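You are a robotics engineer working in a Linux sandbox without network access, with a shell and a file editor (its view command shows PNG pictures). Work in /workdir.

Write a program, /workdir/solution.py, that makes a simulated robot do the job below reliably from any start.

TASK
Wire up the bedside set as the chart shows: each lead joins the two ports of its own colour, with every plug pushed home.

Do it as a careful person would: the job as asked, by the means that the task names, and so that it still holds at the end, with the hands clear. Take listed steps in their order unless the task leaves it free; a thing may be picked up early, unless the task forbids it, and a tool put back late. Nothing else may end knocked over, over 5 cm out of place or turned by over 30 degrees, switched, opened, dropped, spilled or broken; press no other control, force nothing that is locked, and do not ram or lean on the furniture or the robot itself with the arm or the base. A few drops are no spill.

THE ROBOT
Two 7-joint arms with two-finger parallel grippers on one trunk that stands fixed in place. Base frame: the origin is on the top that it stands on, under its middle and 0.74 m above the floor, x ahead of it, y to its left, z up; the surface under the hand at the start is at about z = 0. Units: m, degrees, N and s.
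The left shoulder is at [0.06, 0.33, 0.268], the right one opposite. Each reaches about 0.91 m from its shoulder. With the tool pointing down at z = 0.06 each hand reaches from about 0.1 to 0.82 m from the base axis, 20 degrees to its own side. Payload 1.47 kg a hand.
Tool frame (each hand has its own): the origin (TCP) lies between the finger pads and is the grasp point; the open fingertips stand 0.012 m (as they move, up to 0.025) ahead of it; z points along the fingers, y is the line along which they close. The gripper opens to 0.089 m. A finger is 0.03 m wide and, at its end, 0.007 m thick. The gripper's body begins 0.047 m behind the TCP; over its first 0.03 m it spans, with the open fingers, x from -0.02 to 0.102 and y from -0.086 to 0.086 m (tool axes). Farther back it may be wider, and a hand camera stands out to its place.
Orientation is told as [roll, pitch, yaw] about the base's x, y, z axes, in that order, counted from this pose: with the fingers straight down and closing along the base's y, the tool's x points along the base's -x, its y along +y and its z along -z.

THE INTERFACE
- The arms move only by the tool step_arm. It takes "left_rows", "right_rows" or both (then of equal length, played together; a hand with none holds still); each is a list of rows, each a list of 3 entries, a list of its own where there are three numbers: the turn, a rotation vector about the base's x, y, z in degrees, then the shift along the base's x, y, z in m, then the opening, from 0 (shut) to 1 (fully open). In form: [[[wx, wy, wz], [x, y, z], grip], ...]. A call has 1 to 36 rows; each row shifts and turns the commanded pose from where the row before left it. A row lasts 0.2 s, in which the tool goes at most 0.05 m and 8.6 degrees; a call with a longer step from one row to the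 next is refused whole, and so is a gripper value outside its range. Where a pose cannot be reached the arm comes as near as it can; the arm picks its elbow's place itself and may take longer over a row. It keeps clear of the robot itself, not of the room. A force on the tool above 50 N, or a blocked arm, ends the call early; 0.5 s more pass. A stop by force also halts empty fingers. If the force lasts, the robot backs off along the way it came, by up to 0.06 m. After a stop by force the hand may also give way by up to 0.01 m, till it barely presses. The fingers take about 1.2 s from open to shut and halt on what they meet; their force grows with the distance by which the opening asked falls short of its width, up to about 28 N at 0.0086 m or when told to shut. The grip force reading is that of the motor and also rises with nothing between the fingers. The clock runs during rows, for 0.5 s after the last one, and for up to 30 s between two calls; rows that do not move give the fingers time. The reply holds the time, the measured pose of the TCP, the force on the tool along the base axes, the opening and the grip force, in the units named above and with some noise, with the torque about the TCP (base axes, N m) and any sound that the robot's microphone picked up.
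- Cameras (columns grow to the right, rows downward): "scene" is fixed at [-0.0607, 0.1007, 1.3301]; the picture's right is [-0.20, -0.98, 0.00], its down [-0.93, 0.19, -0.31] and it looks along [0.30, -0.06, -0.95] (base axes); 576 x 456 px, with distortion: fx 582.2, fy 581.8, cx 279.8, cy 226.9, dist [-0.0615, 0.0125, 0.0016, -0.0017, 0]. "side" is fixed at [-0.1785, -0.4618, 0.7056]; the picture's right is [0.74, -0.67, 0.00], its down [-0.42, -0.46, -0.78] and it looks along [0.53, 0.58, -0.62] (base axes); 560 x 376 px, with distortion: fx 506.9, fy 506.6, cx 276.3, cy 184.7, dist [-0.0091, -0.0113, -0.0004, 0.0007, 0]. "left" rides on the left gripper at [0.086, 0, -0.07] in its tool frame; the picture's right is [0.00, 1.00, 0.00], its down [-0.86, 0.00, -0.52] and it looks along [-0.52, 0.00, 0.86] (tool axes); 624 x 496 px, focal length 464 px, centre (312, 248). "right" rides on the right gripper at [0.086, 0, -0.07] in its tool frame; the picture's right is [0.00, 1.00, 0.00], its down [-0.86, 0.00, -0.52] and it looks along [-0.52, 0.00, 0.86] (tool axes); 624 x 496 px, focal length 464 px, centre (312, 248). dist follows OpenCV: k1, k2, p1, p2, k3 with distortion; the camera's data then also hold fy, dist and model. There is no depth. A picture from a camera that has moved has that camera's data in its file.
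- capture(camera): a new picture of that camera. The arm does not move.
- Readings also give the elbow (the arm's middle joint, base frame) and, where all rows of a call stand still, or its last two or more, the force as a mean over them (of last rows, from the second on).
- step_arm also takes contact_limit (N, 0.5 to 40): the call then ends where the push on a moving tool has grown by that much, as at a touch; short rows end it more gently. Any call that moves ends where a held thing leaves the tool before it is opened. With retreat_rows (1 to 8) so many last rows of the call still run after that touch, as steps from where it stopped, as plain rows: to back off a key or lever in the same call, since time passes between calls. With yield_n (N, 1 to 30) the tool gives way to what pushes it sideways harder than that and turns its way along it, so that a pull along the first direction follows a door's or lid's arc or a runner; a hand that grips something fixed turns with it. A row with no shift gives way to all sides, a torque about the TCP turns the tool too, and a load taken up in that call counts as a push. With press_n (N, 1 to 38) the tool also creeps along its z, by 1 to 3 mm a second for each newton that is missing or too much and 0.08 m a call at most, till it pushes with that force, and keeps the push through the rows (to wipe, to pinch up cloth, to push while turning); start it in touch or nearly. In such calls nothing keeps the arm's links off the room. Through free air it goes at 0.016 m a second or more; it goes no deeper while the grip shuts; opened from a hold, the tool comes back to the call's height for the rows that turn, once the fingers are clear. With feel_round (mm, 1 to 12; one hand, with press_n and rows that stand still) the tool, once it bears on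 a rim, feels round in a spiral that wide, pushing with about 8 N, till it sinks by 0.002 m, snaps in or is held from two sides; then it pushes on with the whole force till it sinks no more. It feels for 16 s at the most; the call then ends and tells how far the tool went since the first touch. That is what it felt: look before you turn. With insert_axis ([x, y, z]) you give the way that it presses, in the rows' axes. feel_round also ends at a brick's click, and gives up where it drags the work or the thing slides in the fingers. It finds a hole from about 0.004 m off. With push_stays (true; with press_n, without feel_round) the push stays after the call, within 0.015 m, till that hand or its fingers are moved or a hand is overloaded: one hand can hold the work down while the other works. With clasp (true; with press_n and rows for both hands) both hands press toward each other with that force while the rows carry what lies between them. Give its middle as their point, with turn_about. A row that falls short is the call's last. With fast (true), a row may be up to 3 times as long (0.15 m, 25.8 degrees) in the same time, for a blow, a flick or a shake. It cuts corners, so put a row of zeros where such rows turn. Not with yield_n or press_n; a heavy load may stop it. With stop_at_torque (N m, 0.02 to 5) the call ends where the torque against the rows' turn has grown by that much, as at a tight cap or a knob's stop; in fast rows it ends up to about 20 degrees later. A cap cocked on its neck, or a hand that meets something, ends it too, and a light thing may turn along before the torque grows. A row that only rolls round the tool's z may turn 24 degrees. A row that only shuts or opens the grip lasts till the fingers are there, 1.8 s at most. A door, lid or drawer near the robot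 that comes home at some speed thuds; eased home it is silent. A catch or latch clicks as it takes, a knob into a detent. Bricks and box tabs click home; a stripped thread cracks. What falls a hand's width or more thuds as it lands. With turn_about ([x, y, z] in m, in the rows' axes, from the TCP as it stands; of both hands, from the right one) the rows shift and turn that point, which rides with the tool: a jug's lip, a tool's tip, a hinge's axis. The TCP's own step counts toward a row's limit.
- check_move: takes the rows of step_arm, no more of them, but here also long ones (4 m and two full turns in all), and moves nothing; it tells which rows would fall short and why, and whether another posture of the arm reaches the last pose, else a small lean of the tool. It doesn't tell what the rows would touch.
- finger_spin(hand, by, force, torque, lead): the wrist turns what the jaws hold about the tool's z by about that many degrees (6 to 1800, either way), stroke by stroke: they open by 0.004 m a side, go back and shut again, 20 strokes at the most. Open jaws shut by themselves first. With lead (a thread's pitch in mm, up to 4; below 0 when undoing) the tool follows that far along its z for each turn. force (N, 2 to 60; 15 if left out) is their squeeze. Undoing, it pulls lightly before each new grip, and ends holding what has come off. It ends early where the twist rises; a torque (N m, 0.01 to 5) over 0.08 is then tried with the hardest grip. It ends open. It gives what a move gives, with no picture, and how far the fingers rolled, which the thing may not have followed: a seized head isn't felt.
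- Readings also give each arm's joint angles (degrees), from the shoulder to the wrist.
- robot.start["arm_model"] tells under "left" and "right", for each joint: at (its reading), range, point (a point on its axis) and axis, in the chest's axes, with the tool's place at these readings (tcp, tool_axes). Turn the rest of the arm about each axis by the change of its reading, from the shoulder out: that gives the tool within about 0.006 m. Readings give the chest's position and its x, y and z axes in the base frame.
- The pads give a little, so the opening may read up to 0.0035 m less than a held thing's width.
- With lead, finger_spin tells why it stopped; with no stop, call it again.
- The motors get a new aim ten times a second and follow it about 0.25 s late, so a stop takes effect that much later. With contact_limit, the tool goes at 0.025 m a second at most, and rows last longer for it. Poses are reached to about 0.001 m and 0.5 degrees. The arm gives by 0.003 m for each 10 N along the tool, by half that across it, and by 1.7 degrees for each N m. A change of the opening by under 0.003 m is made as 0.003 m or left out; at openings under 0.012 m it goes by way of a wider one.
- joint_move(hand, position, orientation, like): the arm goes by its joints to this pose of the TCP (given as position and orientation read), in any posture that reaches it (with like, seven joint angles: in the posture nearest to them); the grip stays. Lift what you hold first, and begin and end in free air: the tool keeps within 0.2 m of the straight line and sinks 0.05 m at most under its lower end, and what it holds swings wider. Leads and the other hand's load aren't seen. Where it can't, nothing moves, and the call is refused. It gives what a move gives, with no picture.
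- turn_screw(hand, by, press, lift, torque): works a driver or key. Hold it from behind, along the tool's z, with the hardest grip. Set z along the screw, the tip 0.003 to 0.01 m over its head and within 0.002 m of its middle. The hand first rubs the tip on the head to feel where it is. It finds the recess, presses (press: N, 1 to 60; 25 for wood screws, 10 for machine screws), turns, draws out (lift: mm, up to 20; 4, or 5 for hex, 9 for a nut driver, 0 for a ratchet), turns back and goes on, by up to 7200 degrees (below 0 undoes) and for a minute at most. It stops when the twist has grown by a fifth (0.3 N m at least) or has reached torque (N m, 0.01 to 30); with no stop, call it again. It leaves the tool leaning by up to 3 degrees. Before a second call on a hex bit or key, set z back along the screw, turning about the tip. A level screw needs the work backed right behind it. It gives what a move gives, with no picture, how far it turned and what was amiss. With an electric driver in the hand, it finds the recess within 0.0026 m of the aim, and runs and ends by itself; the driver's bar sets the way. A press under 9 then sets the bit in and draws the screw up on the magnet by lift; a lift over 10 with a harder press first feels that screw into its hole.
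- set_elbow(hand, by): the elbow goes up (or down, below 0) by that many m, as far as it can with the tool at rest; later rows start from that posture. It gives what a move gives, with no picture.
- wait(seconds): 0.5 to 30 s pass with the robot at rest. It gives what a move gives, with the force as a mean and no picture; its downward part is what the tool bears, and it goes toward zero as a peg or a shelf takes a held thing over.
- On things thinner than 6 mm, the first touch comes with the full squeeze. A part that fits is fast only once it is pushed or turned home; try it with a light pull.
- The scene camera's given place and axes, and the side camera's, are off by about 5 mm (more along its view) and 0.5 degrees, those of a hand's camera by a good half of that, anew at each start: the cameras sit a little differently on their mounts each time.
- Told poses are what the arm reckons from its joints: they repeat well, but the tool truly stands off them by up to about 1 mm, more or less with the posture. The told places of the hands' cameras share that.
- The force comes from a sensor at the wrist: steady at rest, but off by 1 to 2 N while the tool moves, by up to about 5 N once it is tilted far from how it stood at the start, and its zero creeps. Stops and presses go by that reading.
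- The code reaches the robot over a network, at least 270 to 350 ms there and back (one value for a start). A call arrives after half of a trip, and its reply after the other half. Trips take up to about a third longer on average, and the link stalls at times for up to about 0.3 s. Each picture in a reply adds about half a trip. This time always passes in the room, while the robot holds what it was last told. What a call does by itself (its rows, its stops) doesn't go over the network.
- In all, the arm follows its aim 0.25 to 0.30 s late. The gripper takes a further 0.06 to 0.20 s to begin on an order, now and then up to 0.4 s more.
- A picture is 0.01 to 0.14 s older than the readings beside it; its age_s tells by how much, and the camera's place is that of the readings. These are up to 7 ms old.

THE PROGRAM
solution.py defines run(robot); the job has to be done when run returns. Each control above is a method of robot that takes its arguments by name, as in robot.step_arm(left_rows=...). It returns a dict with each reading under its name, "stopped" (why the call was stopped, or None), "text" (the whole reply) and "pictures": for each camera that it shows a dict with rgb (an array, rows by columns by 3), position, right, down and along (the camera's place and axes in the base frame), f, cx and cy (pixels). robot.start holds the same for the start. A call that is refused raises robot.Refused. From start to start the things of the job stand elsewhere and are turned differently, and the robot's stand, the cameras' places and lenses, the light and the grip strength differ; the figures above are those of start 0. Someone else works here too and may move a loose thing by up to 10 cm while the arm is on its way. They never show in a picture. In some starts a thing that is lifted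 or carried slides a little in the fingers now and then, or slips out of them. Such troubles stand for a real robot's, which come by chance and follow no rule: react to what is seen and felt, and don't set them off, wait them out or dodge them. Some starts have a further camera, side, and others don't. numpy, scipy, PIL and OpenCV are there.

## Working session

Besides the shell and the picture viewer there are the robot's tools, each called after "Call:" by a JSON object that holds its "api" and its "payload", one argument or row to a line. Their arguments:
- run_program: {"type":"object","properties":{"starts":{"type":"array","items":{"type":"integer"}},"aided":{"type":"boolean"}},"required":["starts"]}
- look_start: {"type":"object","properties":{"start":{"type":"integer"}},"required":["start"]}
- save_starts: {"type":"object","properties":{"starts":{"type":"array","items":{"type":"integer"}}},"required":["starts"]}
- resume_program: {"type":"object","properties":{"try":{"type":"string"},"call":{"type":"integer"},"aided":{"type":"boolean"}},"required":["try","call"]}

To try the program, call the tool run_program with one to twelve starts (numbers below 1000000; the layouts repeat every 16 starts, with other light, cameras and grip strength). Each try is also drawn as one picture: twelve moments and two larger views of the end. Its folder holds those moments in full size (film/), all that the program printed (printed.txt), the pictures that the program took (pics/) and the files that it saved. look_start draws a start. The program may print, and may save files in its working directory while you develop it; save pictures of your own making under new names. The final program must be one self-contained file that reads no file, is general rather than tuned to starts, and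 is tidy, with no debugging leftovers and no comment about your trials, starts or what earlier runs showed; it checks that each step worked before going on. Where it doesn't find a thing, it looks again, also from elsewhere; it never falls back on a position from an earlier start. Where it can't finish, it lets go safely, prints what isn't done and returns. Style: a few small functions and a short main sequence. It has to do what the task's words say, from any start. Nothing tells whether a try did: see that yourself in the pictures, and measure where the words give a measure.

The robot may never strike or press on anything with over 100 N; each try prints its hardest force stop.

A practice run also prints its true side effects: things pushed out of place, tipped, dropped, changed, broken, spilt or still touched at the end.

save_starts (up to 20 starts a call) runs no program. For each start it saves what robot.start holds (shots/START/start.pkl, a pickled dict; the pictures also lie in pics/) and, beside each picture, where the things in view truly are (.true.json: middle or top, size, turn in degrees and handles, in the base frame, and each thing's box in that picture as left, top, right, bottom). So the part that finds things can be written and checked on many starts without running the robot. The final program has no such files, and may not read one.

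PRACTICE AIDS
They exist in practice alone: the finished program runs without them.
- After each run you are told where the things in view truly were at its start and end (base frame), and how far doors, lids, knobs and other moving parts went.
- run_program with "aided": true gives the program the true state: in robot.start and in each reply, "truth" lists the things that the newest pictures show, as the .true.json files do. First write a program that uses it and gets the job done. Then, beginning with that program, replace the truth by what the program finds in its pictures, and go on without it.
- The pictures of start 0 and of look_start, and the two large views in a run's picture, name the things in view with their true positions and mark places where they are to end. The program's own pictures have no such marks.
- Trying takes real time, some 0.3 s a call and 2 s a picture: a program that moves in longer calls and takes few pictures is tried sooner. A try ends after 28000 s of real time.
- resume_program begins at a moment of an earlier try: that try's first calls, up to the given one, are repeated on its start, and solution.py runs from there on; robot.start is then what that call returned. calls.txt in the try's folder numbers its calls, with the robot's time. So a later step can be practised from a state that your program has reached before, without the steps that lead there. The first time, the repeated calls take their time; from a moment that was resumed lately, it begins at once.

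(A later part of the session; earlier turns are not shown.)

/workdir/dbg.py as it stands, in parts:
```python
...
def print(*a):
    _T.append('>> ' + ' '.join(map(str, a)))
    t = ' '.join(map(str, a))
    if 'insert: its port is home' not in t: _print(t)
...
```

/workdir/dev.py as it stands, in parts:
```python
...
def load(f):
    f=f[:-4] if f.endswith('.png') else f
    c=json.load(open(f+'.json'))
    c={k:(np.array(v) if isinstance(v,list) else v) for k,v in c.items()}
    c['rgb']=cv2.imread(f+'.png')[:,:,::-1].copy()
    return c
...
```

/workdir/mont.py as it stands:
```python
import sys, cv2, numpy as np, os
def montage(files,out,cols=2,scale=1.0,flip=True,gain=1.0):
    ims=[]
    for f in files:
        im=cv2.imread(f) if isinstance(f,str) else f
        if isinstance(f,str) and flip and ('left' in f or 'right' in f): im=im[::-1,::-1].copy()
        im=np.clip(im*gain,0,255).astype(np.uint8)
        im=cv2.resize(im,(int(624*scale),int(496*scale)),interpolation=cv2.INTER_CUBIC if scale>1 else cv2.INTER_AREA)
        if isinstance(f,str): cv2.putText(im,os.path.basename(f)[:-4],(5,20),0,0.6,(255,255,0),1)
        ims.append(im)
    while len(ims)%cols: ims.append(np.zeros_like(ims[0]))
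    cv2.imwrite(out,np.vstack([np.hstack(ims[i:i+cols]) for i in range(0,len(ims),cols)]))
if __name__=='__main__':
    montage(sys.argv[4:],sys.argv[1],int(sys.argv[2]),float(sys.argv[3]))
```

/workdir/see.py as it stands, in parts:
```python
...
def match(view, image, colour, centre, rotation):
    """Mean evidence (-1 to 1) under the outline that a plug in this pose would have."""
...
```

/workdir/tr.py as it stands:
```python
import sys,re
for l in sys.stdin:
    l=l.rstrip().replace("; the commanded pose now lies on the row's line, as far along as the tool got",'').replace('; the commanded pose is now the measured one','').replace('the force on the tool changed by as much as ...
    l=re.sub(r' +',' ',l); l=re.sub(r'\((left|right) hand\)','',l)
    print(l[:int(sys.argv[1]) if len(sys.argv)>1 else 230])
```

Call:
{"api": "run_program", "payload": {
  "starts": [34,39,42,43,33,47]
}}

```text
start 34: the program ran to its end; ended at 781 s after 427 calls; force stops 1, the hardest at 71 N; side effects: none; picture: runs/012_start34/film.png
truly, at the start (base frame, m): blue lead middle [0.261, 0.136, 0.002]; blue plug middle [0.374, 0.294, 0.007], turned -104.0 degrees; blue plug middle [0.372, -0.026, 0.007], turned -90.0 degrees; yellow lead middle [0.268, 0.137, 0.003]; yellow plug middle [0.357, 0.172, 0.007], turned -117.0 degrees; yellow plug middle [0.318, 0.055, 0.007], turned -101.0 degrees; green lead middle [0.305, -0.207, 0.003]; green plug middle [0.346, -0.122, 0.006], turned -73.0 degrees; green plug middle [0.397, -0.23, 0.006], turned -57.0 degrees; red lead middle [0.353, -0.277, 0.003]; red plug middle [0.463, -0.163, 0.006], turned -93.0 degrees; red plug middle [0.452, -0.399, 0.006], turned -79.0 degrees; cordless handset middle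 [0.503, 0.362, 0.078], turned -90.0 degrees; wiring chart middle [0.664, -0.01, 0.15], turned -102.0 degrees
truly, at the end (base frame, m): blue lead middle [0.298, 0.136, 0.014]; blue plug middle [0.415, 0.295, 0.036], turned -90.0 degrees; blue plug middle [0.416, -0.01, 0.036], turned -90.0 degrees; yellow lead middle [0.34, 0.101, 0.026]; yellow plug middle [0.415, 0.16, 0.036], turned -90.0 degrees; yellow plug middle [0.415, 0.04, 0.036], turned -91.0 degrees; green lead middle [0.352, -0.147, 0.048]; green plug middle [0.416, -0.11, 0.036], turned -91.0 degrees; green plug middle [0.415, -0.225, 0.036], turned -90.0 degrees; red lead middle [0.306, -0.165, 0.015]; red plug middle [0.414, -0.06, 0.036], turned -90.0 degrees; red plug middle [0.414, -0.28, 0.036], turned -90.0 degrees
red plug, right hand, carry: its port is empty
red plug, right hand, drag: its port is empty
red plug, left hand, drag: its port is empty
red plug pushed again: its port is loose
red plug pushed again: its port is home
green plug, right hand, drag: its port is empty
green plug, right hand, insert: its port is empty
All eight plugs are home.

start 39: the program ran to its end; ended at 495 s after 285 calls; force stops 0; side effects: none; picture: runs/012_start39/film.png
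truly, at the start (base frame, m): blue lead middle [0.146, 0.062, 0.002]; blue plug middle [0.201, 0.248, 0.007], turned -86.0 degrees; blue plug middle [0.302, -0.056, 0.007], turned -72.0 degrees; yellow lead middle [0.233, 0.102, 0.003]; yellow plug middle [0.319, 0.144, 0.007], turned -112.0 degrees; yellow plug middle [0.289, 0.024, 0.007], turned -96.0 degrees; green lead middle [0.209, -0.247, 0.005]; green plug middle [0.24, -0.16, 0.007], turned -67.0 degrees; green plug middle [0.305, -0.259, 0.006], turned -53.0 degrees; red lead middle [0.211, -0.23, 0.004]; red plug middle [0.307, -0.1, 0.006], turned -81.0 degrees; red plug middle [0.321, -0.335, 0.006], turned -65.0 degrees; wiring chart middle [0.641, 0.014, 0.15], turned -82.0 degrees; cordless handset middle [0.453, 0.312, 0.078], turned -90.0 degrees
truly, at the end (base frame, m): blue lead middle [0.248, 0.085, 0.014]; blue plug middle [0.365, 0.245, 0.036], turned -90.0 degrees; blue plug middle [0.365, -0.06, 0.036], turned -90.0 degrees; yellow lead middle [0.29, 0.05, 0.027]; yellow plug middle [0.365, 0.11, 0.036], turned -90.0 degrees; yellow plug middle [0.365, -0.01, 0.036], turned -90.0 degrees; green lead middle [0.29, -0.221, 0.026]; green plug middle [0.366, -0.16, 0.036], turned -90.0 degrees; green plug middle [0.366, -0.275, 0.036], turned -90.0 degrees; red lead middle [0.267, -0.19, 0.018]; red plug middle [0.364, -0.11, 0.036], turned -89.0 degrees; red plug middle [0.364, -0.33, 0.036], turned -90.0 degrees
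blue plug, left hand, carry: its port is empty
All eight plugs are home.

start 42: the program ran to its end; ended at 518 s after 296 calls; force stops 0; side effects: pressed on service walls with the arm or base; picture: runs/012_start42/film.png
truly, at the start (base frame, m): blue lead middle [0.211, 0.273, 0.002]; blue plug middle [0.347, 0.412, 0.007], turned -113.0 degrees; blue plug middle [0.295, 0.097, 0.007], turned -99.0 degrees; yellow lead middle [0.311, 0.273, 0.003]; yellow plug middle [0.404, 0.291, 0.007], turned -127.0 degrees; yellow plug middle [0.345, 0.183, 0.007], turned -111.0 degrees; green lead middle [0.243, -0.119, 0.003]; green plug middle [0.269, -0.028, 0.006], turned -63.0 degrees; green plug middle [0.337, -0.126, 0.006], turned -47.0 degrees; red lead middle [0.215, -0.113, 0.002]; red plug middle [0.282, 0.03, 0.006], turned -74.0 degrees; red plug middle [0.348, -0.196, 0.006], turned -60.0 degrees; cordless handset middle [0.503, 0.462, 0.078], turned -90.0 degrees; wiring chart middle [0.634, 0.109, 0.15], turned -95.0 degrees
truly, at the end (base frame, m): blue lead middle [0.299, 0.233, 0.014]; blue plug middle [0.415, 0.395, 0.036], turned -90.0 degrees; blue plug middle [0.415, 0.09, 0.036], turned -90.0 degrees; yellow lead middle [0.34, 0.201, 0.026]; yellow plug middle [0.415, 0.26, 0.036], turned -90.0 degrees; yellow plug middle [0.415, 0.14, 0.036], turned -90.0 degrees; green lead middle [0.339, -0.067, 0.031]; green plug middle [0.416, -0.01, 0.036], turned -90.0 degrees; green plug middle [0.416, -0.125, 0.036], turned -90.0 degrees; red lead middle [0.306, -0.06, 0.014]; red plug middle [0.413, 0.041, 0.035], turned -92.0 degrees; red plug middle [0.414, -0.18, 0.036], turned -91.0 degrees
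red plug, left hand, insert: its port is loose
red plug pushed again: its port is home
red plug, right hand, no hold: its port is empty
All eight plugs are home.

start 43: the program ran to its end; ended at 630 s after 375 calls; force stops 0; side effects: none; picture: runs/012_start43/film.png
truly, at the start (base frame, m): blue lead middle [0.187, 0.239, 0.003]; blue plug middle [0.296, 0.401, 0.007], turned -103.0 degrees; blue plug middle [0.299, 0.07, 0.008], turned -96.0 degrees; yellow lead middle [0.264, 0.253, 0.003]; yellow plug middle [0.346, 0.303, 0.007], turned -107.0 degrees; yellow plug middle [0.327, 0.181, 0.007], turned -91.0 degrees; green lead middle [0.251, -0.06, 0.004]; green plug middle [0.337, -0.022, 0.006], turned -113.0 degrees; green plug middle [0.306, -0.136, 0.006], turned -97.0 degrees; red lead middle [0.286, -0.021, 0.002]; red plug middle [0.373, 0.111, 0.006], turned -82.0 degrees; red plug middle [0.406, -0.122, 0.006], turned -68.0 degrees; wiring chart middle [0.624, 0.204, 0.15], turned -97.0 degrees; cordless handset middle [0.503, 0.462, 0.078], turned -90.0 degrees
truly, at the end (base frame, m): blue lead middle [0.298, 0.236, 0.014]; blue plug middle [0.416, 0.395, 0.036], turned -90.0 degrees; blue plug middle [0.416, 0.09, 0.036], turned -90.0 degrees; yellow lead middle [0.34, 0.2, 0.026]; yellow plug middle [0.416, 0.26, 0.036], turned -90.0 degrees; yellow plug middle [0.416, 0.14, 0.036], turned -90.0 degrees; green lead middle [0.342, -0.072, 0.028]; green plug middle [0.416, -0.01, 0.036], turned -90.0 degrees; green plug middle [0.416, -0.125, 0.036], turned -89.0 degrees; red lead middle [0.308, -0.058, 0.013]; red plug middle [0.414, 0.04, 0.035], turned -91.0 degrees; red plug middle [0.414, -0.18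, 0.035], turned -92.0 degrees
blue plug, left hand, drag: its port is empty
green plug, right hand, drag: its port is empty
blue plug, right hand, drag: its port is empty
green plug, left hand, drag: its port is empty
green plug, right hand, carry: its port is empty
All eight plugs are home.

start 33: the program ran to its end; ended at 529 s after 318 calls; force stops 0; side effects: pressed on service walls with the arm or base; picture: runs/012_start33/film.png
truly, at the start (base frame, m): blue lead middle [0.215, 0.133, 0.002]; blue plug middle [0.302, 0.307, 0.007], turned -96.0 degrees; blue plug middle [0.348, -0.01, 0.007], turned -82.0 degrees; yellow lead middle [0.287, 0.162, 0.003]; yellow plug middle [0.382, 0.176, 0.007], turned -130.0 degrees; yellow plug middle [0.317, 0.071, 0.007], turned -114.0 degrees; green lead middle [0.247, -0.224, 0.004]; green plug middle [0.279, -0.138, 0.006], turned -66.0 degrees; green plug middle [0.338, -0.226, 0.006], turned -44.0 degrees; red lead middle [0.29, -0.243, 0.002]; red plug middle [0.413, -0.145, 0.006], turned -101.0 degrees; red plug middle [0.373, -0.377, 0.006], turned -86.0 degrees; cordless handset middle [0.503, 0.362, 0.078], turned -90.0 degrees; wiring chart middle [0.679, -0.052, 0.15], turned -81.0 degrees
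truly, at the end (base frame, m): blue lead middle [0.299, 0.133, 0.014]; blue plug middle [0.415, 0.295, 0.036], turned -90.0 degrees; blue plug middle [0.416, -0.01, 0.036], turned -90.0 degrees; yellow lead middle [0.34, 0.101, 0.027]; yellow plug middle [0.415, 0.16, 0.036], turned -90.0 degrees; yellow plug middle [0.415, 0.04, 0.036], turned -90.0 degrees; green lead middle [0.344, -0.168, 0.027]; green plug middle [0.416, -0.11, 0.036], turned -90.0 degrees; green plug middle [0.415, -0.225, 0.036], turned -89.0 degrees; red lead middle [0.306, -0.165, 0.014]; red plug middle [0.414, -0.06, 0.036], turned -90.0 degrees; red plug middle [0.413, -0.28, 0.035], turned -91.0 degrees
green plug, left hand, drag: its port is empty
green plug, right hand, no hold: its port is empty
green plug, right hand, no hold: its port is empty
green plug, right hand, drag: its port is empty
All eight plugs are home.

start 47: the program ran to its end; ended at 686 s after 349 calls; force stops 0; side effects: none; picture: runs/012_start47/film.png
truly, at the start (base frame, m): blue lead middle [0.188, 0.158, 0.002]; blue plug middle [0.341, 0.278, 0.007], turned -121.0 degrees; blue plug middle [0.247, -0.028, 0.007], turned -107.0 degrees; yellow lead middle [0.286, 0.135, 0.003]; yellow plug middle [0.369, 0.183, 0.007], turned -108.0 degrees; yellow plug middle [0.347, 0.061, 0.007], turned -92.0 degrees; green lead middle [0.296, -0.197, 0.004]; green plug middle [0.352, -0.139, 0.006], turned -93.0 degrees; green plug middle [0.38, -0.21, 0.006], turned -52.0 degrees; red lead middle [0.305, -0.267, 0.002]; red plug middle [0.404, -0.142, 0.006], turned -82.0 degrees; red plug middle [0.417, -0.378, 0.006], turned -74.0 degrees; cordless handset middle [0.503, 0.362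, 0.078], turned -90.0 degrees; wiring chart middle [0.671, 0.023, 0.15], turned -91.0 degrees
truly, at the end (base frame, m): blue lead middle [0.298, 0.136, 0.014]; blue plug middle [0.415, 0.295, 0.036], turned -90.0 degrees; blue plug middle [0.416, -0.01, 0.036], turned -90.0 degrees; yellow lead middle [0.34, 0.101, 0.027]; yellow plug middle [0.415, 0.16, 0.036], turned -90.0 degrees; yellow plug middle [0.415, 0.04, 0.036], turned -90.0 degrees; green lead middle [0.341, -0.168, 0.023]; green plug middle [0.416, -0.11, 0.036], turned -90.0 degrees; green plug middle [0.416, -0.225, 0.036], turned -90.0 degrees; red lead middle [0.321, -0.146, 0.018]; red plug middle [0.414, -0.06, 0.035], turned -89.0 degrees; red plug middle [0.414, -0.28, 0.036], turned -90.0 degrees
red plug, right hand, insert: its port is loose
red plug pushed again: its port is loose
red plug pushed again: its port is loose
red plug pushed again: its port is loose
red plug pushed again: its port is loose
red plug pushed again: its port is loose
red plug pushed again: its port is loose
red plug pushed again: its port is home
All eight plugs are home.
```

```bash
cd /workdir && for s in 34 42 33; do echo == $s; cat runs/012_start$s/printed.txt | tail -8; grep -nE "stopped|REFUSED|check |blocked|force" runs/012_start$s/trace.txt | grep -v "the force on the tool changed" | grep -v 'since the first touch' | python3 tr.py 330; done
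```

```text
== 34
red plug, right hand, carry: its port is empty
red plug, right hand, drag: its port is empty
red plug, left hand, drag: its port is empty
red plug pushed again: its port is loose
red plug pushed again: its port is home
green plug, right hand, drag: its port is empty
green plug, right hand, insert: its port is empty
All eight plugs are home.
284:256 t=452 r joint travel<look_over [0.3533,-0.137,0.1509] [-8.1,3.2,-16.2] F[-1.4,0.9,2.6] w0.088 elb-0.337 j7=-126 ['heard: pop', 'stopped : the force on the tool passed its limit at 71 N (the readings are from after the stop)']
== 42
red plug, left hand, insert: its port is loose
red plug pushed again: its port is home
red plug, right hand, no hold: its port is empty
All eight plugs are home.
8:11 t=22 r joint travel<find_ports [0.3927,-0.4011,0.3864] [-5.4,-10.6,-38.3] F[0.1,0.3,-0.2] w0.0888 elb-0.411 j7=-131 ['the right forearm leant on something, up to 60 N', 'stopped : the arm was blocked (forearm on something outside)']
9:13 t=25 r joint travel<find_ports [0.3942,-0.3474,0.3269] [-5.5,-13.3,-32.4] F[0.2,0.4,0.2] w0.0888 elb-0.428 j7=-125 ['the right forearm leant on something, up to 79 N', 'stopped : the arm was blocked (forearm on something outside)']
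10:15 t=27 r joint travel<find_ports [0.3962,-0.3384,0.3215] [-4.9,-13.6,-31.5] F[0.3,0.3,-0.2] w0.0888 elb-0.416 j7=-127 ['the right forearm leant on something, up to 75 N', 'stopped : the arm was blocked']
20:29 t=51 r joint travel<find_ports [0.3577,-0.3443,0.4089] [-5.8,-9.8,-38.1] F[-0.5,0.4,-0.4] w0.0888 elb-0.418 j7=-124 ['the right forearm leant on something, up to 381 N', 'stopped : the arm was blocked (forearm on something outside)']
21:31 t=54 r joint travel<find_ports [0.3529,-0.2714,0.3383] [-5.,-12.9,-30.] F[0.4,-0.1,0.1] w0.0888 elb-0.424 j7=-119 ['the right forearm leant on something, up to 71 N', 'stopped : the arm was blocked']
239:223 t=397 r joint travel<aim_again [0.363,-0.1997,0.2044] [-1.5,-1.8,12.1] F[0.3,-0.3,0.1] w0.0888 elb-0.433 j7=-153 ['the right forearm leant on something, up to 94 N', 'stopped : the arm was blocked (forearm on something outside)']
== 33
green plug, left hand, drag: its port is empty
green plug, right hand, no hold: its port is empty
green plug, right hand, no hold: its port is empty
green plug, right hand, drag: its port is empty
All eight plugs are home.
270:243 t=406 r joint travel<aim_again [0.2457,-0.2383,0.1952] [0.3,2.3,28.8] F[0.2,-1.1,0.4] w0.0888 elb-0.550 j7=-157 ['the right forearm leant on something, up to 330 N', 'stopped : the arm was blocked (forearm on something outside)']
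278:249 t=419 r joint travel<aim_again [0.2452,-0.2325,0.198] [0.6,2.,28.] F[-0.6,-0.3,-1.7] w0.0888 elb-0.549 j7=-156 ['the right forearm leant on something, up to 450 N', 'stopped : the arm was blocked (forearm on something outside)']
```

View /workdir/runs/012_start42/film.png

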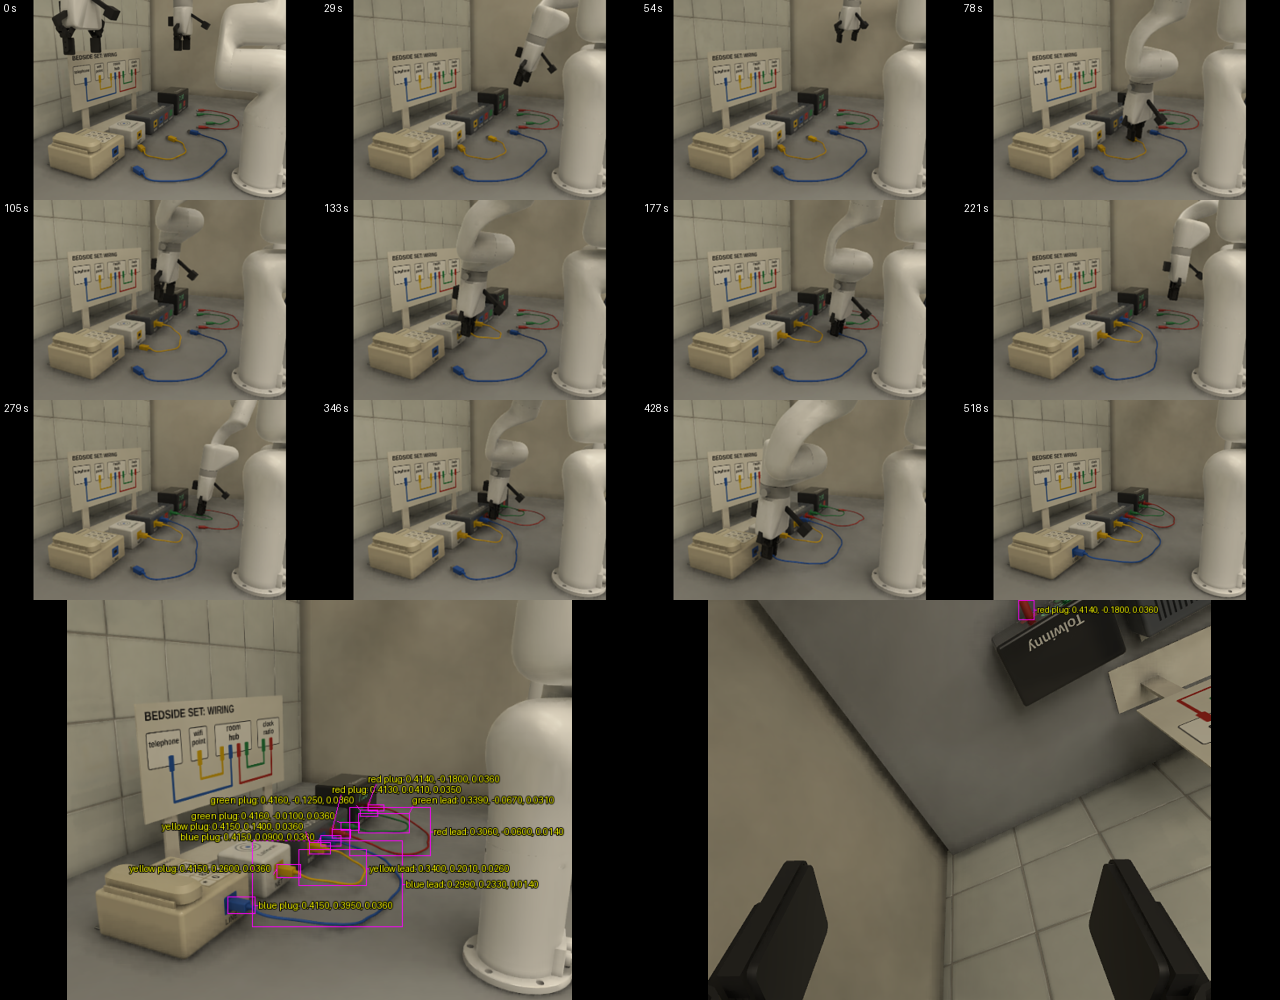

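```bash
cd /workdir && python3 -c "
import pickle,numpy as np,json
np.set_printoptions(precision=4,suppress=True,linewidth=160)
for s in (0,10):
    S=pickle.load(open(f'shots/{s}/start.pkl','rb'))
    print(S.keys())
    for h in ('left','right'):
        m=S['arm_model'][h]
        for k,v in m.items(): print(h,k,json.dumps(v))
        print(S[h+'_elbow'],S[h+'_position'],S[h+'_joint angles'])
    print({k:v for k,v in S['arm_model'].items() if k not in('left','right')})
    break
"; head -30 runs/012_start42/calls.txt | cut -c1-260
```

```text
dict_keys(['stopped', 'text', 't', 'left_position', 'left_orientation', 'left_ft_force', 'left_wrist_torque', 'left_grip_width', 'left_grasp_force', 'left_joint angles', 'left_elbow', 'right_position', 'right_orientation', 'right_ft_force', 'right_wrist_torque', 'right_grip_width', 'right_grasp_force', 'right_joint angles', 'right_elbow', 'chest position', 'chest axes', 'pictures', 'arm_model'])
left at [50.09, -18.49, -12.61, 116.27, -4.03, 81.77, -141.29]
left range [[-175.0, 175.0], [-116.0, 118.0], [-175.0, 175.0], [-3.0, 181.0], [-175.0, 175.0], [-95.0, 178.0], [-175.0, 175.0]]
left point [[0.06, 0.33, 0.0], [0.06, 0.33, 0.0], [0.0004, 0.4013, 0.2779], [0.0404, 0.3713, 0.2942], [0.317, 0.1569, 0.322], [0.317, 0.1569, 0.322], [0.3764, 0.1093, 0.2251]]
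left axis [[0.0, 0.0, -1.0], [0.767, 0.6416, 0.0], [0.2034, -0.2432, -0.9484], [0.6156, 0.785, -0.0692], [-0.7728, 0.6186, 0.1422], [0.625, 0.7807, 0.0004], [-0.001, 0.0003, 1.0]]
left slides [false, false, false, false, false, false, false]
left tcp [0.3766, 0.1093, 0.0753]
left tool_axes [[-1.0, -0.0006, -0.001], [-0.0006, 1.0, -0.0003], [0.001, -0.0003, -1.0]]
[0.04, 0.3709, 0.5621] [0.3765, 0.1094, 0.3433] [50.1, -18.5, -12.6, 116.3, -4.0, 81.8, -141.3]
right at [74.14, -42.22, -45.51, 132.38, -28.91, 81.17, -138.17]
right range [[-175.0, 175.0], [-116.0, 118.0], [-175.0, 175.0], [-3.0, 181.0], [-175.0, 175.0], [-95.0, 178.0], [-175.0, 175.0]]
right point [[0.06, -0.33, 0.0], [0.06, -0.33, 0.0], [0.0062, -0.5194, 0.217], [0.0497, -0.5034, 0.2418], [0.3343, -0.2983, 0.2569], [0.3343, -0.2983, 0.2569], [0.3909, -0.2473, 0.1601]]
right axis [[0.0, 0.0, 1.0], [-0.9619, 0.2732, 0.0], [-0.1836, -0.6464, 0.7406], [-0.5298, 0.6997, 0.4793], [0.7354, 0.6605, -0.1514], [-0.668, 0.7442, 0.0017], [0.0005, 0.0027, -1.0]]
right slides [false, false, false, false, false, false, false]
right tcp [0.391, -0.2468, 0.0103]
right tool_axes [[-1.0, -0.0015, -0.0005], [-0.0015, 1.0, 0.0027], [0.0005, 0.0027, -1.0]]
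[0.0503, -0.503, 0.51] [0.3909, -0.2467, 0.2781] [74.1, -42.2, -45.5, 132.4, -28.9, 81.2, -138.2]
{}
1 2.0 s joint_move
2 8.4 s joint_move
3 8.8 s capture
4 10.2 s joint_move
5 10.5 s capture
6 12.3 s joint_move
7 12.7 s capture
8 15.0 s joint_move
9 15.4 s capture
10 19.3 s joint_move
11 22.5 s joint_move
12 22.9 s capture
13 24.6 s joint_move
14 24.9 s capture
15 27.1 s joint_move
16 27.5 s capture
17 29.5 s joint_move
18 29.9 s capture
19 32.9 s joint_move
20 36.2 s joint_move
21 36.6 s capture
22 39.0 s joint_move
23 39.5 s capture
24 41.1 s joint_move
25 41.5 s capture
26 43.2 s joint_move
27 43.5 s capture
28 47.2 s joint_move
29 51.0 s joint_move
30 51.4 s capture
```

```bash
cd /workdir && sed -n 1,45p runs/012_start42/trace.txt | python3 tr.py 190; echo; sed -n 262,292p runs/012_start34/trace.txt | python3 tr.py 250
```

```text
1 t=2 r joint travel<park [0.4004,-0.2911,0.5801] [0.3,-0.2,-30.1] F[0.2,0.3,-0.1] w0.0888 elb-0.330 j7=-142
2 t=8 l joint travel<find_ports [0.3323,0.3201,0.1805] [-0.1,-18.1,20.7] F[0.1,-0.1,0.2] w0.0888 elb0.504 j7=-119
4 t=10 l joint travel<find_ports [0.3224,0.2198,0.18] [0.3,-18.2,14.2] F[-0.1,0.,-0.2] w0.0888 elb0.497 j7=-109
6 t=12 l joint travel<find_ports [0.3115,0.1197,0.1802] [0.3,-18.1,7.7] F[0.,0.1,0.1] w0.0888 elb0.445 j7=-102
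8 t=15 l joint travel<find_ports [0.3024,0.0213,0.1802] [0.2,-18.,1.3] F[-0.1,-0.3,-0.2] w0.0888 elb0.369 j7=-101
## shift left [-0.0002,0.0029,0.0033]
10 t=19 l joint travel<park [0.4003,0.2899,0.58] [-0.1,-0.2,30.] F[0.,0.,-0.2] w0.0888 elb0.331 j7=-142
11 t=22 r joint travel<find_ports [0.3927,-0.4011,0.3864] [-5.4,-10.6,-38.3] F[0.1,0.3,-0.2] w0.0888 elb-0.411 j7=-131 ['the right forearm leant on something, up to 60 N', 'stopped : the arm
13 t=25 r joint travel<find_ports [0.3942,-0.3474,0.3269] [-5.5,-13.3,-32.4] F[0.2,0.4,0.2] w0.0888 elb-0.428 j7=-125 ['the right forearm leant on something, up to 79 N', 'stopped : the arm 
15 t=27 r joint travel<find_ports [0.3962,-0.3384,0.3215] [-4.9,-13.6,-31.5] F[0.3,0.3,-0.2] w0.0888 elb-0.416 j7=-127 ['the right forearm leant on something, up to 75 N', 'stopped : the arm
17 t=30 r joint travel<find_ports [0.3021,-0.0197,0.18] [-0.1,-17.8,-1.4] F[0.1,0.3,0.1] w0.0888 elb-0.362 j7=-104
## shift right [0.0005,0.002,-0.0067]
19 t=33 r joint travel<park [0.4001,-0.2903,0.5801] [0.,-0.3,-30.1] F[-0.5,0.3,0.1] w0.0888 elb-0.331 j7=-142
20 t=36 l joint travel<find_ports [0.2821,0.2692,0.1797] [0.,-18.1,20.7] F[0.,-0.2,0.2] w0.0888 elb0.551 j7=-105
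22 t=39 l joint travel<find_ports [0.2717,0.1707,0.1802] [0.,-17.9,14.4] F[-0.2,0.,-0.1] w0.0888 elb0.515 j7=-95
24 t=41 l joint travel<find_ports [0.2615,0.0703,0.1803] [0.,-17.9,7.7] F[-0.1,0.,0.1] w0.0888 elb0.433 j7=-91
26 t=43 l joint travel<find_ports [0.2514,-0.0297,0.18] [0.2,-17.8,1.3] F[0.,0.1,0.2] w0.0888 elb0.344 j7=-92
## shift left [-0.0002,0.0029,0.0033]
28 t=47 l joint travel<park [0.4006,0.2897,0.5799] [0.,0.,29.8] F[0.1,0.,-0.1] w0.0888 elb0.330 j7=-142
29 t=51 r joint travel<find_ports [0.3577,-0.3443,0.4089] [-5.8,-9.8,-38.1] F[-0.5,0.4,-0.4] w0.0888 elb-0.418 j7=-124 ['the right forearm leant on something, up to 381 N', 'stopped : the ar
31 t=54 r joint travel<find_ports [0.3529,-0.2714,0.3383] [-5.,-12.9,-30.] F[0.4,-0.1,0.1] w0.0888 elb-0.424 j7=-119 ['the right forearm leant on something, up to 71 N', 'stopped : the arm w
33 t=56 r joint travel<find_ports [0.262,-0.0703,0.1801] [-0.4,-18.2,-7.9] F[0.,0.4,0.1] w0.0888 elb-0.423 j7=-94
35 t=59 r joint travel<find_ports [0.2521,0.0291,0.18] [0.3,-18.,-1.5] F[0.4,0.1,0.3] w0.0888 elb-0.346 j7=-92
## shift right [0.0005,0.002,-0.0067]
## find_ports [Port(red [0.4286,0.0399,0.0349] -0.1) Port(red [0.4266,-0.1805,0.0369] -0.1) Port(yellow [0.4283,0.1403,0.0352] -0.1) Port(yellow [0.4284,0.2606,0.0352] -0.1) Port(green [0.42
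37 t=62 r joint travel<look_over [0.3369,-0.0619,0.3597] [0.,18.1,0.1] F[0.4,0.2,0.3] w0.0888 elb-0.324 j7=-141
38 t=65 l joint travel<look_over [0.337,0.2773,0.359] [0.,18.2,0.] F[0.,-0.1,0.4] w0.0888 elb0.375 j7=-165
## lying_plugs [Plug(red [0.3475,-0.1975] h32 m0.71 c28 ->-0.18) Plug(red [0.2803,0.0285] h16 m0.69 c28 ->0.04)]
## lying_plugs [Plug(yellow [0.3417,0.1825] h-19 m0.78 c13 ->0.14) Plug(yellow [0.4021,0.2923] h-37 m0.76 c28 ->0.26)]
## lying_plugs [Plug(green [0.3347,-0.128] h44 m0.67 c28 ->-0.13) Plug(green [0.2655,-0.0309] h28 m0.64 c28 ->-0.01)]
## lying_plugs [Plug(blue [0.2912,0.0971] h-9 m0.79 c28 ->0.09) Plug(blue [0.3446,0.413] h-24 m0.75 c28 ->0.40)]
## next_pick [Plug(yellow [0.3417,0.1825] h-19 m0.78 c13 ->0.14) Grasp(left insert [0.335,0.1848] h-19 sk0 le-8 cost0.1)]
41 t=69 r joint travel<park [0.3998,-0.2907,0.5804] [0.1,0.,-29.9] F[0.2,-0.1,-0.1] w0.0888 elb-0.330 j7=-142
42 t=71 l joint travel<aim_again [0.3299,0.1858,0.1597] [0.1,-7.9,-19.1] F[0.,0.,0.1] w0.0888 elb0.457 j7=-153
## aim_again [Plug(yellow [0.3431,0.1838] h-21 m0.88 c10 ->0.14) Grasp(left insert [0.3366,0.1863] h-21 sk0 le-8 cost0.1)]
45 t=74 l step_ take<work_on [0.3338,0.1869,0.1298] [-0.3,-7.9,-20.8] F[-0.3,0.,0.] w0.0248 elb0.442 j7=-155
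46 t=75 l step_ take<work_on [0.3336,0.1872,0.0821] [0.1,-8.,-20.8] F[0.3,-0.2,-0.2] w0.0248 elb0.404 j7=-154
47 t=78 l step_ take<work_on [0.334,0.1868,0.0349] [0.1,-8.1,-20.9] F[-0.1,-0.1,-0.1] w0.0248 elb0.349 j7=-155
48 t=80 l step_ take<work_on [0.3343,0.1868,0.0271] [0.1,-8.1,-20.8] F[0.1,-0.2,0.7] w0.0248 elb0.338 j7=-156 ["row 6 : TOUCH"]
49 t=81 l step_ take<work_on [0.3338,0.1879,0.0282] [0.1,-8.1,-20.8] F[0.2,-0.1,-0.1] w0.0248 elb0.340 j7=-156
50 t=83 l step_ grip<take [0.3338,0.1878,0.0282] [0.1,-8.1,-20.8] F[0.2,-0.3,-0.1] w0.016 elb0.340 j7=-156
## take True
51 t=86 l step_ lift<work_on [0.3279,0.1877,0.0783] [0.1,-8.1,-20.8] F[0.2,-0.2,-0.2] w0.016 elb0.404 j7=-153
52 t=87 l step_ bring_to_port<plug_in [0.3279,0.1878,0.0781] [0.1,-8.1,-20.8] F[0.2,0.,-0.2] w0.016 elb0.404 j7=-153
53 t=90 l step_ bring_to_port<plug_in [0.3444,0.1397,0.0778] [0.1,-8.,-0.1] F[0.5,0.1,-0.3] w0.016 elb0.353 j7=-129

236 t=416 l joint travel<look_over [0.3382,0.1777,0.3596] [0.1,18.1,-0.2] F[-0.3,-0.2,-0.4] w0.0884 elb0.374 j7=-151
## lying_plugs [Plug(red [0.44,-0.1733] h-19 m0.70 c28 ->-0.06)]
## next_pick [Plug(red [0.44,-0.1733] h-19 m0.70 c28 ->-0.06) Grasp(right drag [0.3733,-0.1466] h-23 sk0 le0 cost2.8)]
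239 t=420 l joint travel<park [0.4004,0.2899,0.5804] [-0.2,0.1,29.8] F[-0.4,0.2,-0.4] w0.0884 elb0.330 j7=-142
240 t=422 r joint travel<aim_again [0.3945,-0.169,0.1601] [0.1,0.,-23.5] F[-0.3,-0.1,0.] w0.0887 elb-0.350 j7=-128
## aim_again [Plug(red [0.4417,-0.1717] h-19 m0.78 c17 ->-0.06) Grasp(right drag [0.3746,-0.1448] h-23 sk0 le0 cost2.8)]
243 t=425 r step_ take<work_on [0.3747,-0.1447,0.1298] [-0.2,0.1,-23.5] F[-0.1,-0.2,0.1] w0.0148 elb-0.340 j7=-124
244 t=426 r step_ take<work_on [0.3742,-0.1452,0.0797] [-0.3,0.2,-23.5] F[-0.7,-0.1,0.] w0.0148 elb-0.317 j7=-125
245 t=429 r step_ take<work_on [0.3748,-0.145,0.0333] [-0.2,0.2,-23.5] F[-0.3,0.,0.2] w0.0148 elb-0.290 j7=-127
246 t=432 r step_ take<work_on [0.3746,-0.1447,0.0254] [-0.2,0.1,-23.5] F[-0.3,-0.3,0.1] w0.0148 elb-0.285 j7=-127 ["row 6 : TOUCH"]
247 t=433 r step_ take<work_on [0.3748,-0.1448,0.0264] [-0.2,0.1,-23.5] F[-0.3,0.,-0.2] w0.0148 elb-0.286 j7=-127
248 t=434 r step_ grip<take [0.3748,-0.1449,0.0263] [-0.2,0.1,-23.5] F[-0.3,-0.1,0.] w0.0029 elb-0.286 j7=-127
## take True
249 t=436 r step_ lift<work_on [0.3697,-0.1446,0.0379] [-0.1,0.1,-23.5] F[-0.1,-0.1,-0.2] w0.0029 elb-0.295 j7=-126
## free_spot [[0.2732,-0.0558,0.002] -4.5623]
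250 t=439 r step_ lay_down<work_on [0.3325,-0.1092,0.0387] [0.1,-0.4,-16.2] F[2.4,-1.5,0.6] w0.0029 elb-0.295 j7=-124 ["row 3 : TOUCH"]
251 t=441 r step_ lay_down<work_on [0.3342,-0.1089,0.0276] [0.2,-0.4,-16.] F[4.5,-2.,2.] w0.0029 elb-0.286 j7=-125
252 t=444 r step_ grip<withdraw [0.3356,-0.1092,0.0288] [0.2,-0.6,-16.1] F[1.4,-1.6,0.5] w0.0144 elb-0.287 j7=-125
253 t=445 r step_ withdraw<work_on [0.3295,-0.1093,0.065] [0.2,-0.1,-15.7] F[4.9,-2.1,-1.3] w0.0144 elb-0.313 j7=-125
254 t=446 r step_ withdraw<work_on [0.3301,-0.1115,0.1023] [0.,-1.1,-16.7] F[23.4,-7.7,-15.1] w0.0144 elb-0.336 j7=-122
255 t=450 r step_ grip<withdraw [0.3343,-0.1215,0.0928] [-1.6,-2.1,-18.5] F[9.8,-12.8,-8.6] w0.0864 elb-0.331 j7=-119
>> red plug, right hand, drag: its port is empty
256 t=452 r joint travel<look_over [0.3533,-0.137,0.1509] [-8.1,3.2,-16.2] F[-1.4,0.9,2.6] w0.088 elb-0.337 j7=-126 ['heard: pop', 'stopped : the force on the tool passed its limit at 71 N (the readings are from after the stop)']
257 t=454 l joint travel<look_over [0.338,0.1774,0.3601] [0.1,18.1,0.] F[0.2,-0.2,-0.4] w0.0884 elb0.373 j7=-151
## lying_plugs [Plug(red [0.4058,-0.1394] h-48 m0.81 c25 ->-0.06)]
## next_pick [Plug(red [0.4058,-0.1394] h-48 m0.81 c25 ->-0.06) Grasp(left drag [0.3724,-0.1047] h-39 sk8 le0 cost2.8)]
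260 t=458 r joint travel<park [0.3994,-0.2901,0.58] [0.2,-0.2,-29.8] F[-0.2,0.1,0.] w0.0808 elb-0.333 j7=-142
261 t=460 l joint travel<aim_again [0.3952,-0.134,0.1593] [0.4,0.2,-31.2] F[0.,0.1,-1.] w0.0884 elb0.216 j7=-150
## aim_again [Plug(red [0.4074,-0.1398] h-48 m0.81 c12 ->-0.06) Grasp(left drag [0.3689,-0.1016] h-37 sk0 le0 cost2.6)]
264 t=463 l step_ take<work_on [0.3693,-0.1015,0.1312] [0.,-0.1,-37.2] F[-0.2,0.1,-1.] w0.0216 elb0.236 j7=-156
265 t=464 l step_ take<work_on [0.3691,-0.1014,0.081] [0.,-0.1,-37.3] F[0.1,0.1,-0.2] w0.0157 elb0.223 j7=-154
```

```bash
cd /workdir && cat > kin.py <<'E'
import pickle,re,numpy as np
from scipy.spatial.transform import Rotation
from scipy.optimize import least_squares
DOWN=np.diag([-1.,1,-1])
S=pickle.load(open('shots/0/start.pkl','rb'))
class Arm:
    def __init__(s,name):
        m=S['arm_model'][name]; s.at=np.array(m['at']); s.range=np.array(m['range'])
        c=np.array(S['chest position'])
        s.pts=np.vstack([m['point'],m['tcp']])+c; s.ax=np.array(m['axis']); s.tool=np.array(m['tool_axes']).T
        s.side=1 if name=='left' else -1
    def fk(s,q):
        Rs=Rotation.from_rotvec(s.ax*(q-s.at)[:,None],degrees=True).as_matrix()
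        R=np.eye(3); P=[s.pts[0]]; A=[]
        for i in range(7):
            A.append(R@s.ax[i]); R=R@Rs[i]; P.append(P[-1]+R@(s.pts[i+1]-s.pts[i]))
        return np.array(P),np.array(A),R@s.tool
    def ik(s,pos,axes,extra,q0):
        def f(q):
            P,A,T=s.fk(q)
            return np.r_[(P[-1]-pos)*1000,Rotation.from_matrix(T@axes.T).as_rotvec(degrees=True)*3,extra(q,P,A)]
        r=least_squares(f,q0); return r.x,r.cost
def corner(P,A):
    a=A[4]; return P[4]+a*((P[3]-P[4])@a)
def parse(l):
    m=re.match(r'(\d+) t=\S+ (\w) (\S+) (\S+) \[(.*?)\] \[(.*?)\].* elb(\S+) j7=(\S+)',l)
    if not m: return None
    return dict(n=int(m[1]),h={'l':'left','r':'right'}[m[2]],what=m[3],who=m[4],pos=np.array(eval('['+m[5]+']')),axes=Rotation.from_euler('xyz',eval('['+m[6]+']'),degrees=True).as_matrix()@DOWN,elb=float(m[7]),j7=float(m[8]),line=l)
ARMS={h:Arm(h) for h in('left','right')}
def recon(e):
    a=ARMS[e['h']]
    return a.ik(e['pos'],e['axes'],lambda q,P,A:[(P[3,1]-e['elb'])*1000,q[6]-e['j7']],np.array([40,-30,-20,120,-10,80,e['j7']],float))
if __name__=='__main__':
    np.set_printoptions(precision=3,suppress=True,linewidth=200)
    for run,ns in (('012_start42',(1,2,4,11,13,15,17,29,31,33,223)),('012_start33',(11,243,249))):
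        for l in open(f'runs/{run}/trace.txt'):
            e=parse(l)
            if e and e['n'] in ns:
                q,c=recon(e); P,A,T=ARMS[e['h']].fk(q)
                print(run,e['n'],'HIT' if 'leant' in l else '   ',q.round(0),round(c,1),'elb',P[3],'corner',corner(P,A),'wrist',P[4])
E
python3 kin.py
```

```text
012_start42 1     [  21.   -4.  -13.   58.   -1.  125. -142.] 0.1 elb [ 0.092 -0.33   0.564] corner [ 0.048 -0.337  0.627] wrist [ 0.324 -0.302  0.826]
012_start42 2     [  40.  -62.  -31.  169.  -46.   62. -119.] 0.0 elb [-0.105  0.504  0.444] corner [-0.067  0.524  0.509] wrist [0.204 0.343 0.403]
012_start42 4     [  53.  -50.  -22.  166.  -38.   57. -109.] 0.1 elb [-0.04   0.497  0.493] corner [-0.     0.49   0.559] wrist [0.208 0.264 0.407]
012_start42 11 HIT [  30.  -35.  -23.  120.  -24.   89. -131.] 0.0 elb [-0.04  -0.411  0.536] corner [-0.04  -0.429  0.612] wrist [ 0.297 -0.368  0.624]
012_start42 13 HIT [  35.  -38.  -21.  133.  -27.   80. -125.] 0.0 elb [-0.045 -0.428  0.529] corner [-0.031 -0.441  0.603] wrist [ 0.289 -0.326  0.562]
012_start42 15 HIT [  32.  -37.  -18.  135.  -25.   77. -127.] 0.1 elb [-0.049 -0.416  0.531] corner [-0.033 -0.426  0.606] wrist [ 0.287 -0.318  0.555]
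012_start42 17     [  62.  -17.   -3.  146.  -24.   45. -104.] 0.0 elb [ 0.046 -0.362  0.564] corner [ 0.072 -0.321  0.624] wrist [ 0.207 -0.091  0.409]
012_start42 29 HIT [  33.  -38.  -16.  119.  -21.   97. -124.] 0.0 elb [-0.048 -0.418  0.531] corner [-0.053 -0.434  0.607] wrist [ 0.268 -0.322  0.65 ]
012_start42 31 HIT [  35.  -40.   -9.  134.  -20.   83. -119.] 0.0 elb [-0.058 -0.424  0.525] corner [-0.049 -0.428  0.602] wrist [ 0.251 -0.264  0.575]
012_start42 33     [ 67. -29.  -6. 155. -26.  52. -94.] 0.0 elb [ 0.027 -0.423  0.549] corner [ 0.05  -0.385  0.612] wrist [ 0.17  -0.133  0.413]
012_start42 223 HIT [  54.  -31.  -27.  147.  -18.   61. -153.] 0.0 elb [ 0.015 -0.433  0.544] corner [ 0.055 -0.428  0.61 ] wrist [ 0.295 -0.243  0.45 ]
012_start33 11     [  40.  -62.  -31.  169.  -46.   62. -119.] 0.1 elb [-0.105 -0.504  0.444] corner [-0.067 -0.523  0.509] wrist [ 0.204 -0.342  0.403]
012_start33 243 HIT [  61.  -62.  -29.  162.  -25.   80. -157.] 0.0 elb [-0.033 -0.55   0.446] corner [ 0.003 -0.559  0.514] wrist [ 0.208 -0.295  0.444]
012_start33 249 HIT [  61.  -62.  -28.  161.  -24.   80. -156.] 0.1 elb [-0.031 -0.549  0.448] corner [ 0.004 -0.558  0.517] wrist [ 0.208 -0.291  0.447]
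```

```bash
cd /workdir && python3 -c "
from mont import montage
montage([f'shots/{s}/pics/000_scene.png' for s in (0,10,7,5)],'v/scenes.png',2,1.0)
" || ls shots/0 shots/0/pics
```

```text
(no output)
```

View /workdir/v/scenes.png

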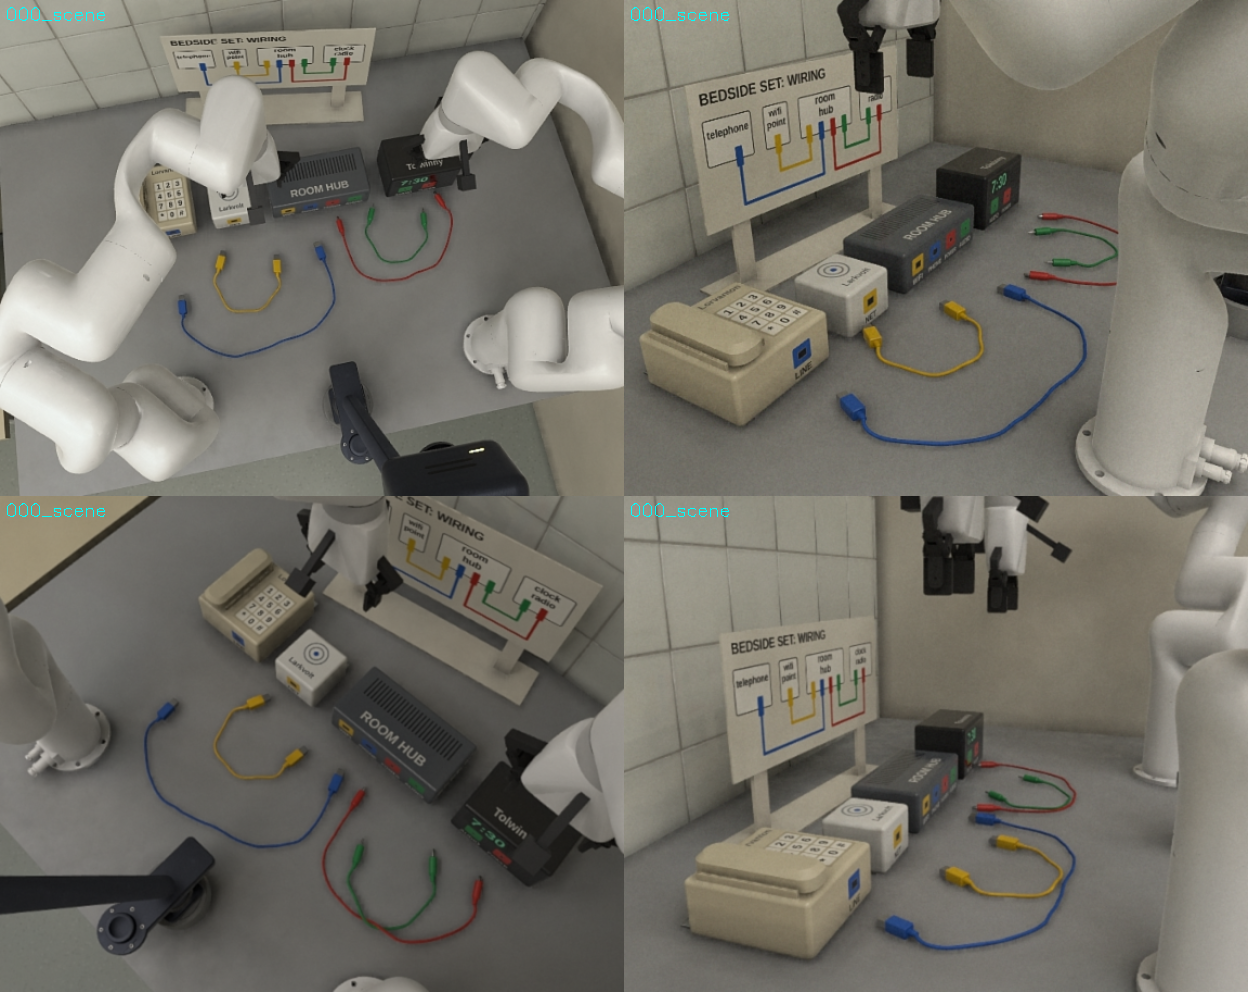

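```bash
cd /workdir && grep -c leant runs/012_start*/trace.txt; sed -n 8,9p runs/012_start43/trace.txt | cut -c1-200; python3 - <<'E'
import pickle,numpy as np,cv2
from mont import montage
ims=[]
for s in range(16):
    S=pickle.load(open(f'shots/{s}/start.pkl','rb')); c=S['pictures']['scene']
    im=np.clip(c['rgb'][:,:,::-1]*1.3,0,255).astype(np.uint8).copy()
    R=np.array([c['right'],c['down'],c['along']]); t=-R@np.array(c['position'])
    K=np.array([[c['f'],0,c['cx']],[0,c.get('fy',c['f']),c['cy']],[0,0,1]]); d=np.array(c.get('dist',[0]*5),float)
    for y,col in zip((-0.45,-0.5,-0.55,-0.6,-0.65,-0.7),((0,0,255),(0,255,255),(0,255,0),(255,255,0),(255,0,0),(255,0,255))):
        P=np.array([[x,y,0] for x in np.linspace(0.2,0.6,9)])
        p=cv2.projectPoints(P,cv2.Rodrigues(R)[0],t,K,d)[0][:,0]
        for q in p: cv2.circle(im,tuple(int(v) for v in q),2,col,-1)
    cv2.putText(im,f"{s} elb {S['right_elbow'][1]:.2f}",(5,25),0,0.8,(0,255,255),2)
    ims.append(im)
montage(ims[:8],'v/wall1.png',4,0.75); montage(ims[8:],'v/wall2.png',4,0.75)
E
```

```text
runs/012_start33/trace.txt:2
runs/012_start34/trace.txt:0
runs/012_start39/trace.txt:0
runs/012_start42/trace.txt:7
runs/012_start43/trace.txt:2
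runs/012_start47/trace.txt:0
11 t=18 r joint travel<find_ports [0.3793,-0.4028,0.347] [-6.6,-16.5,-37.] F[0.,-0.1,0.1] w0.0889 elb-0.412 j7=-128 ['the right forearm leant on something, up to 65 N', 'stopped (right hand): the arm 
13 t=20 r joint travel<find_ports [0.3823,-0.3539,0.3017] [-6.1,-17.3,-31.5] F[0.1,-0.1,0.] w0.0889 elb-0.416 j7=-126 ['the right forearm leant on something, up to 106 N', 'stopped (right hand): the a
```

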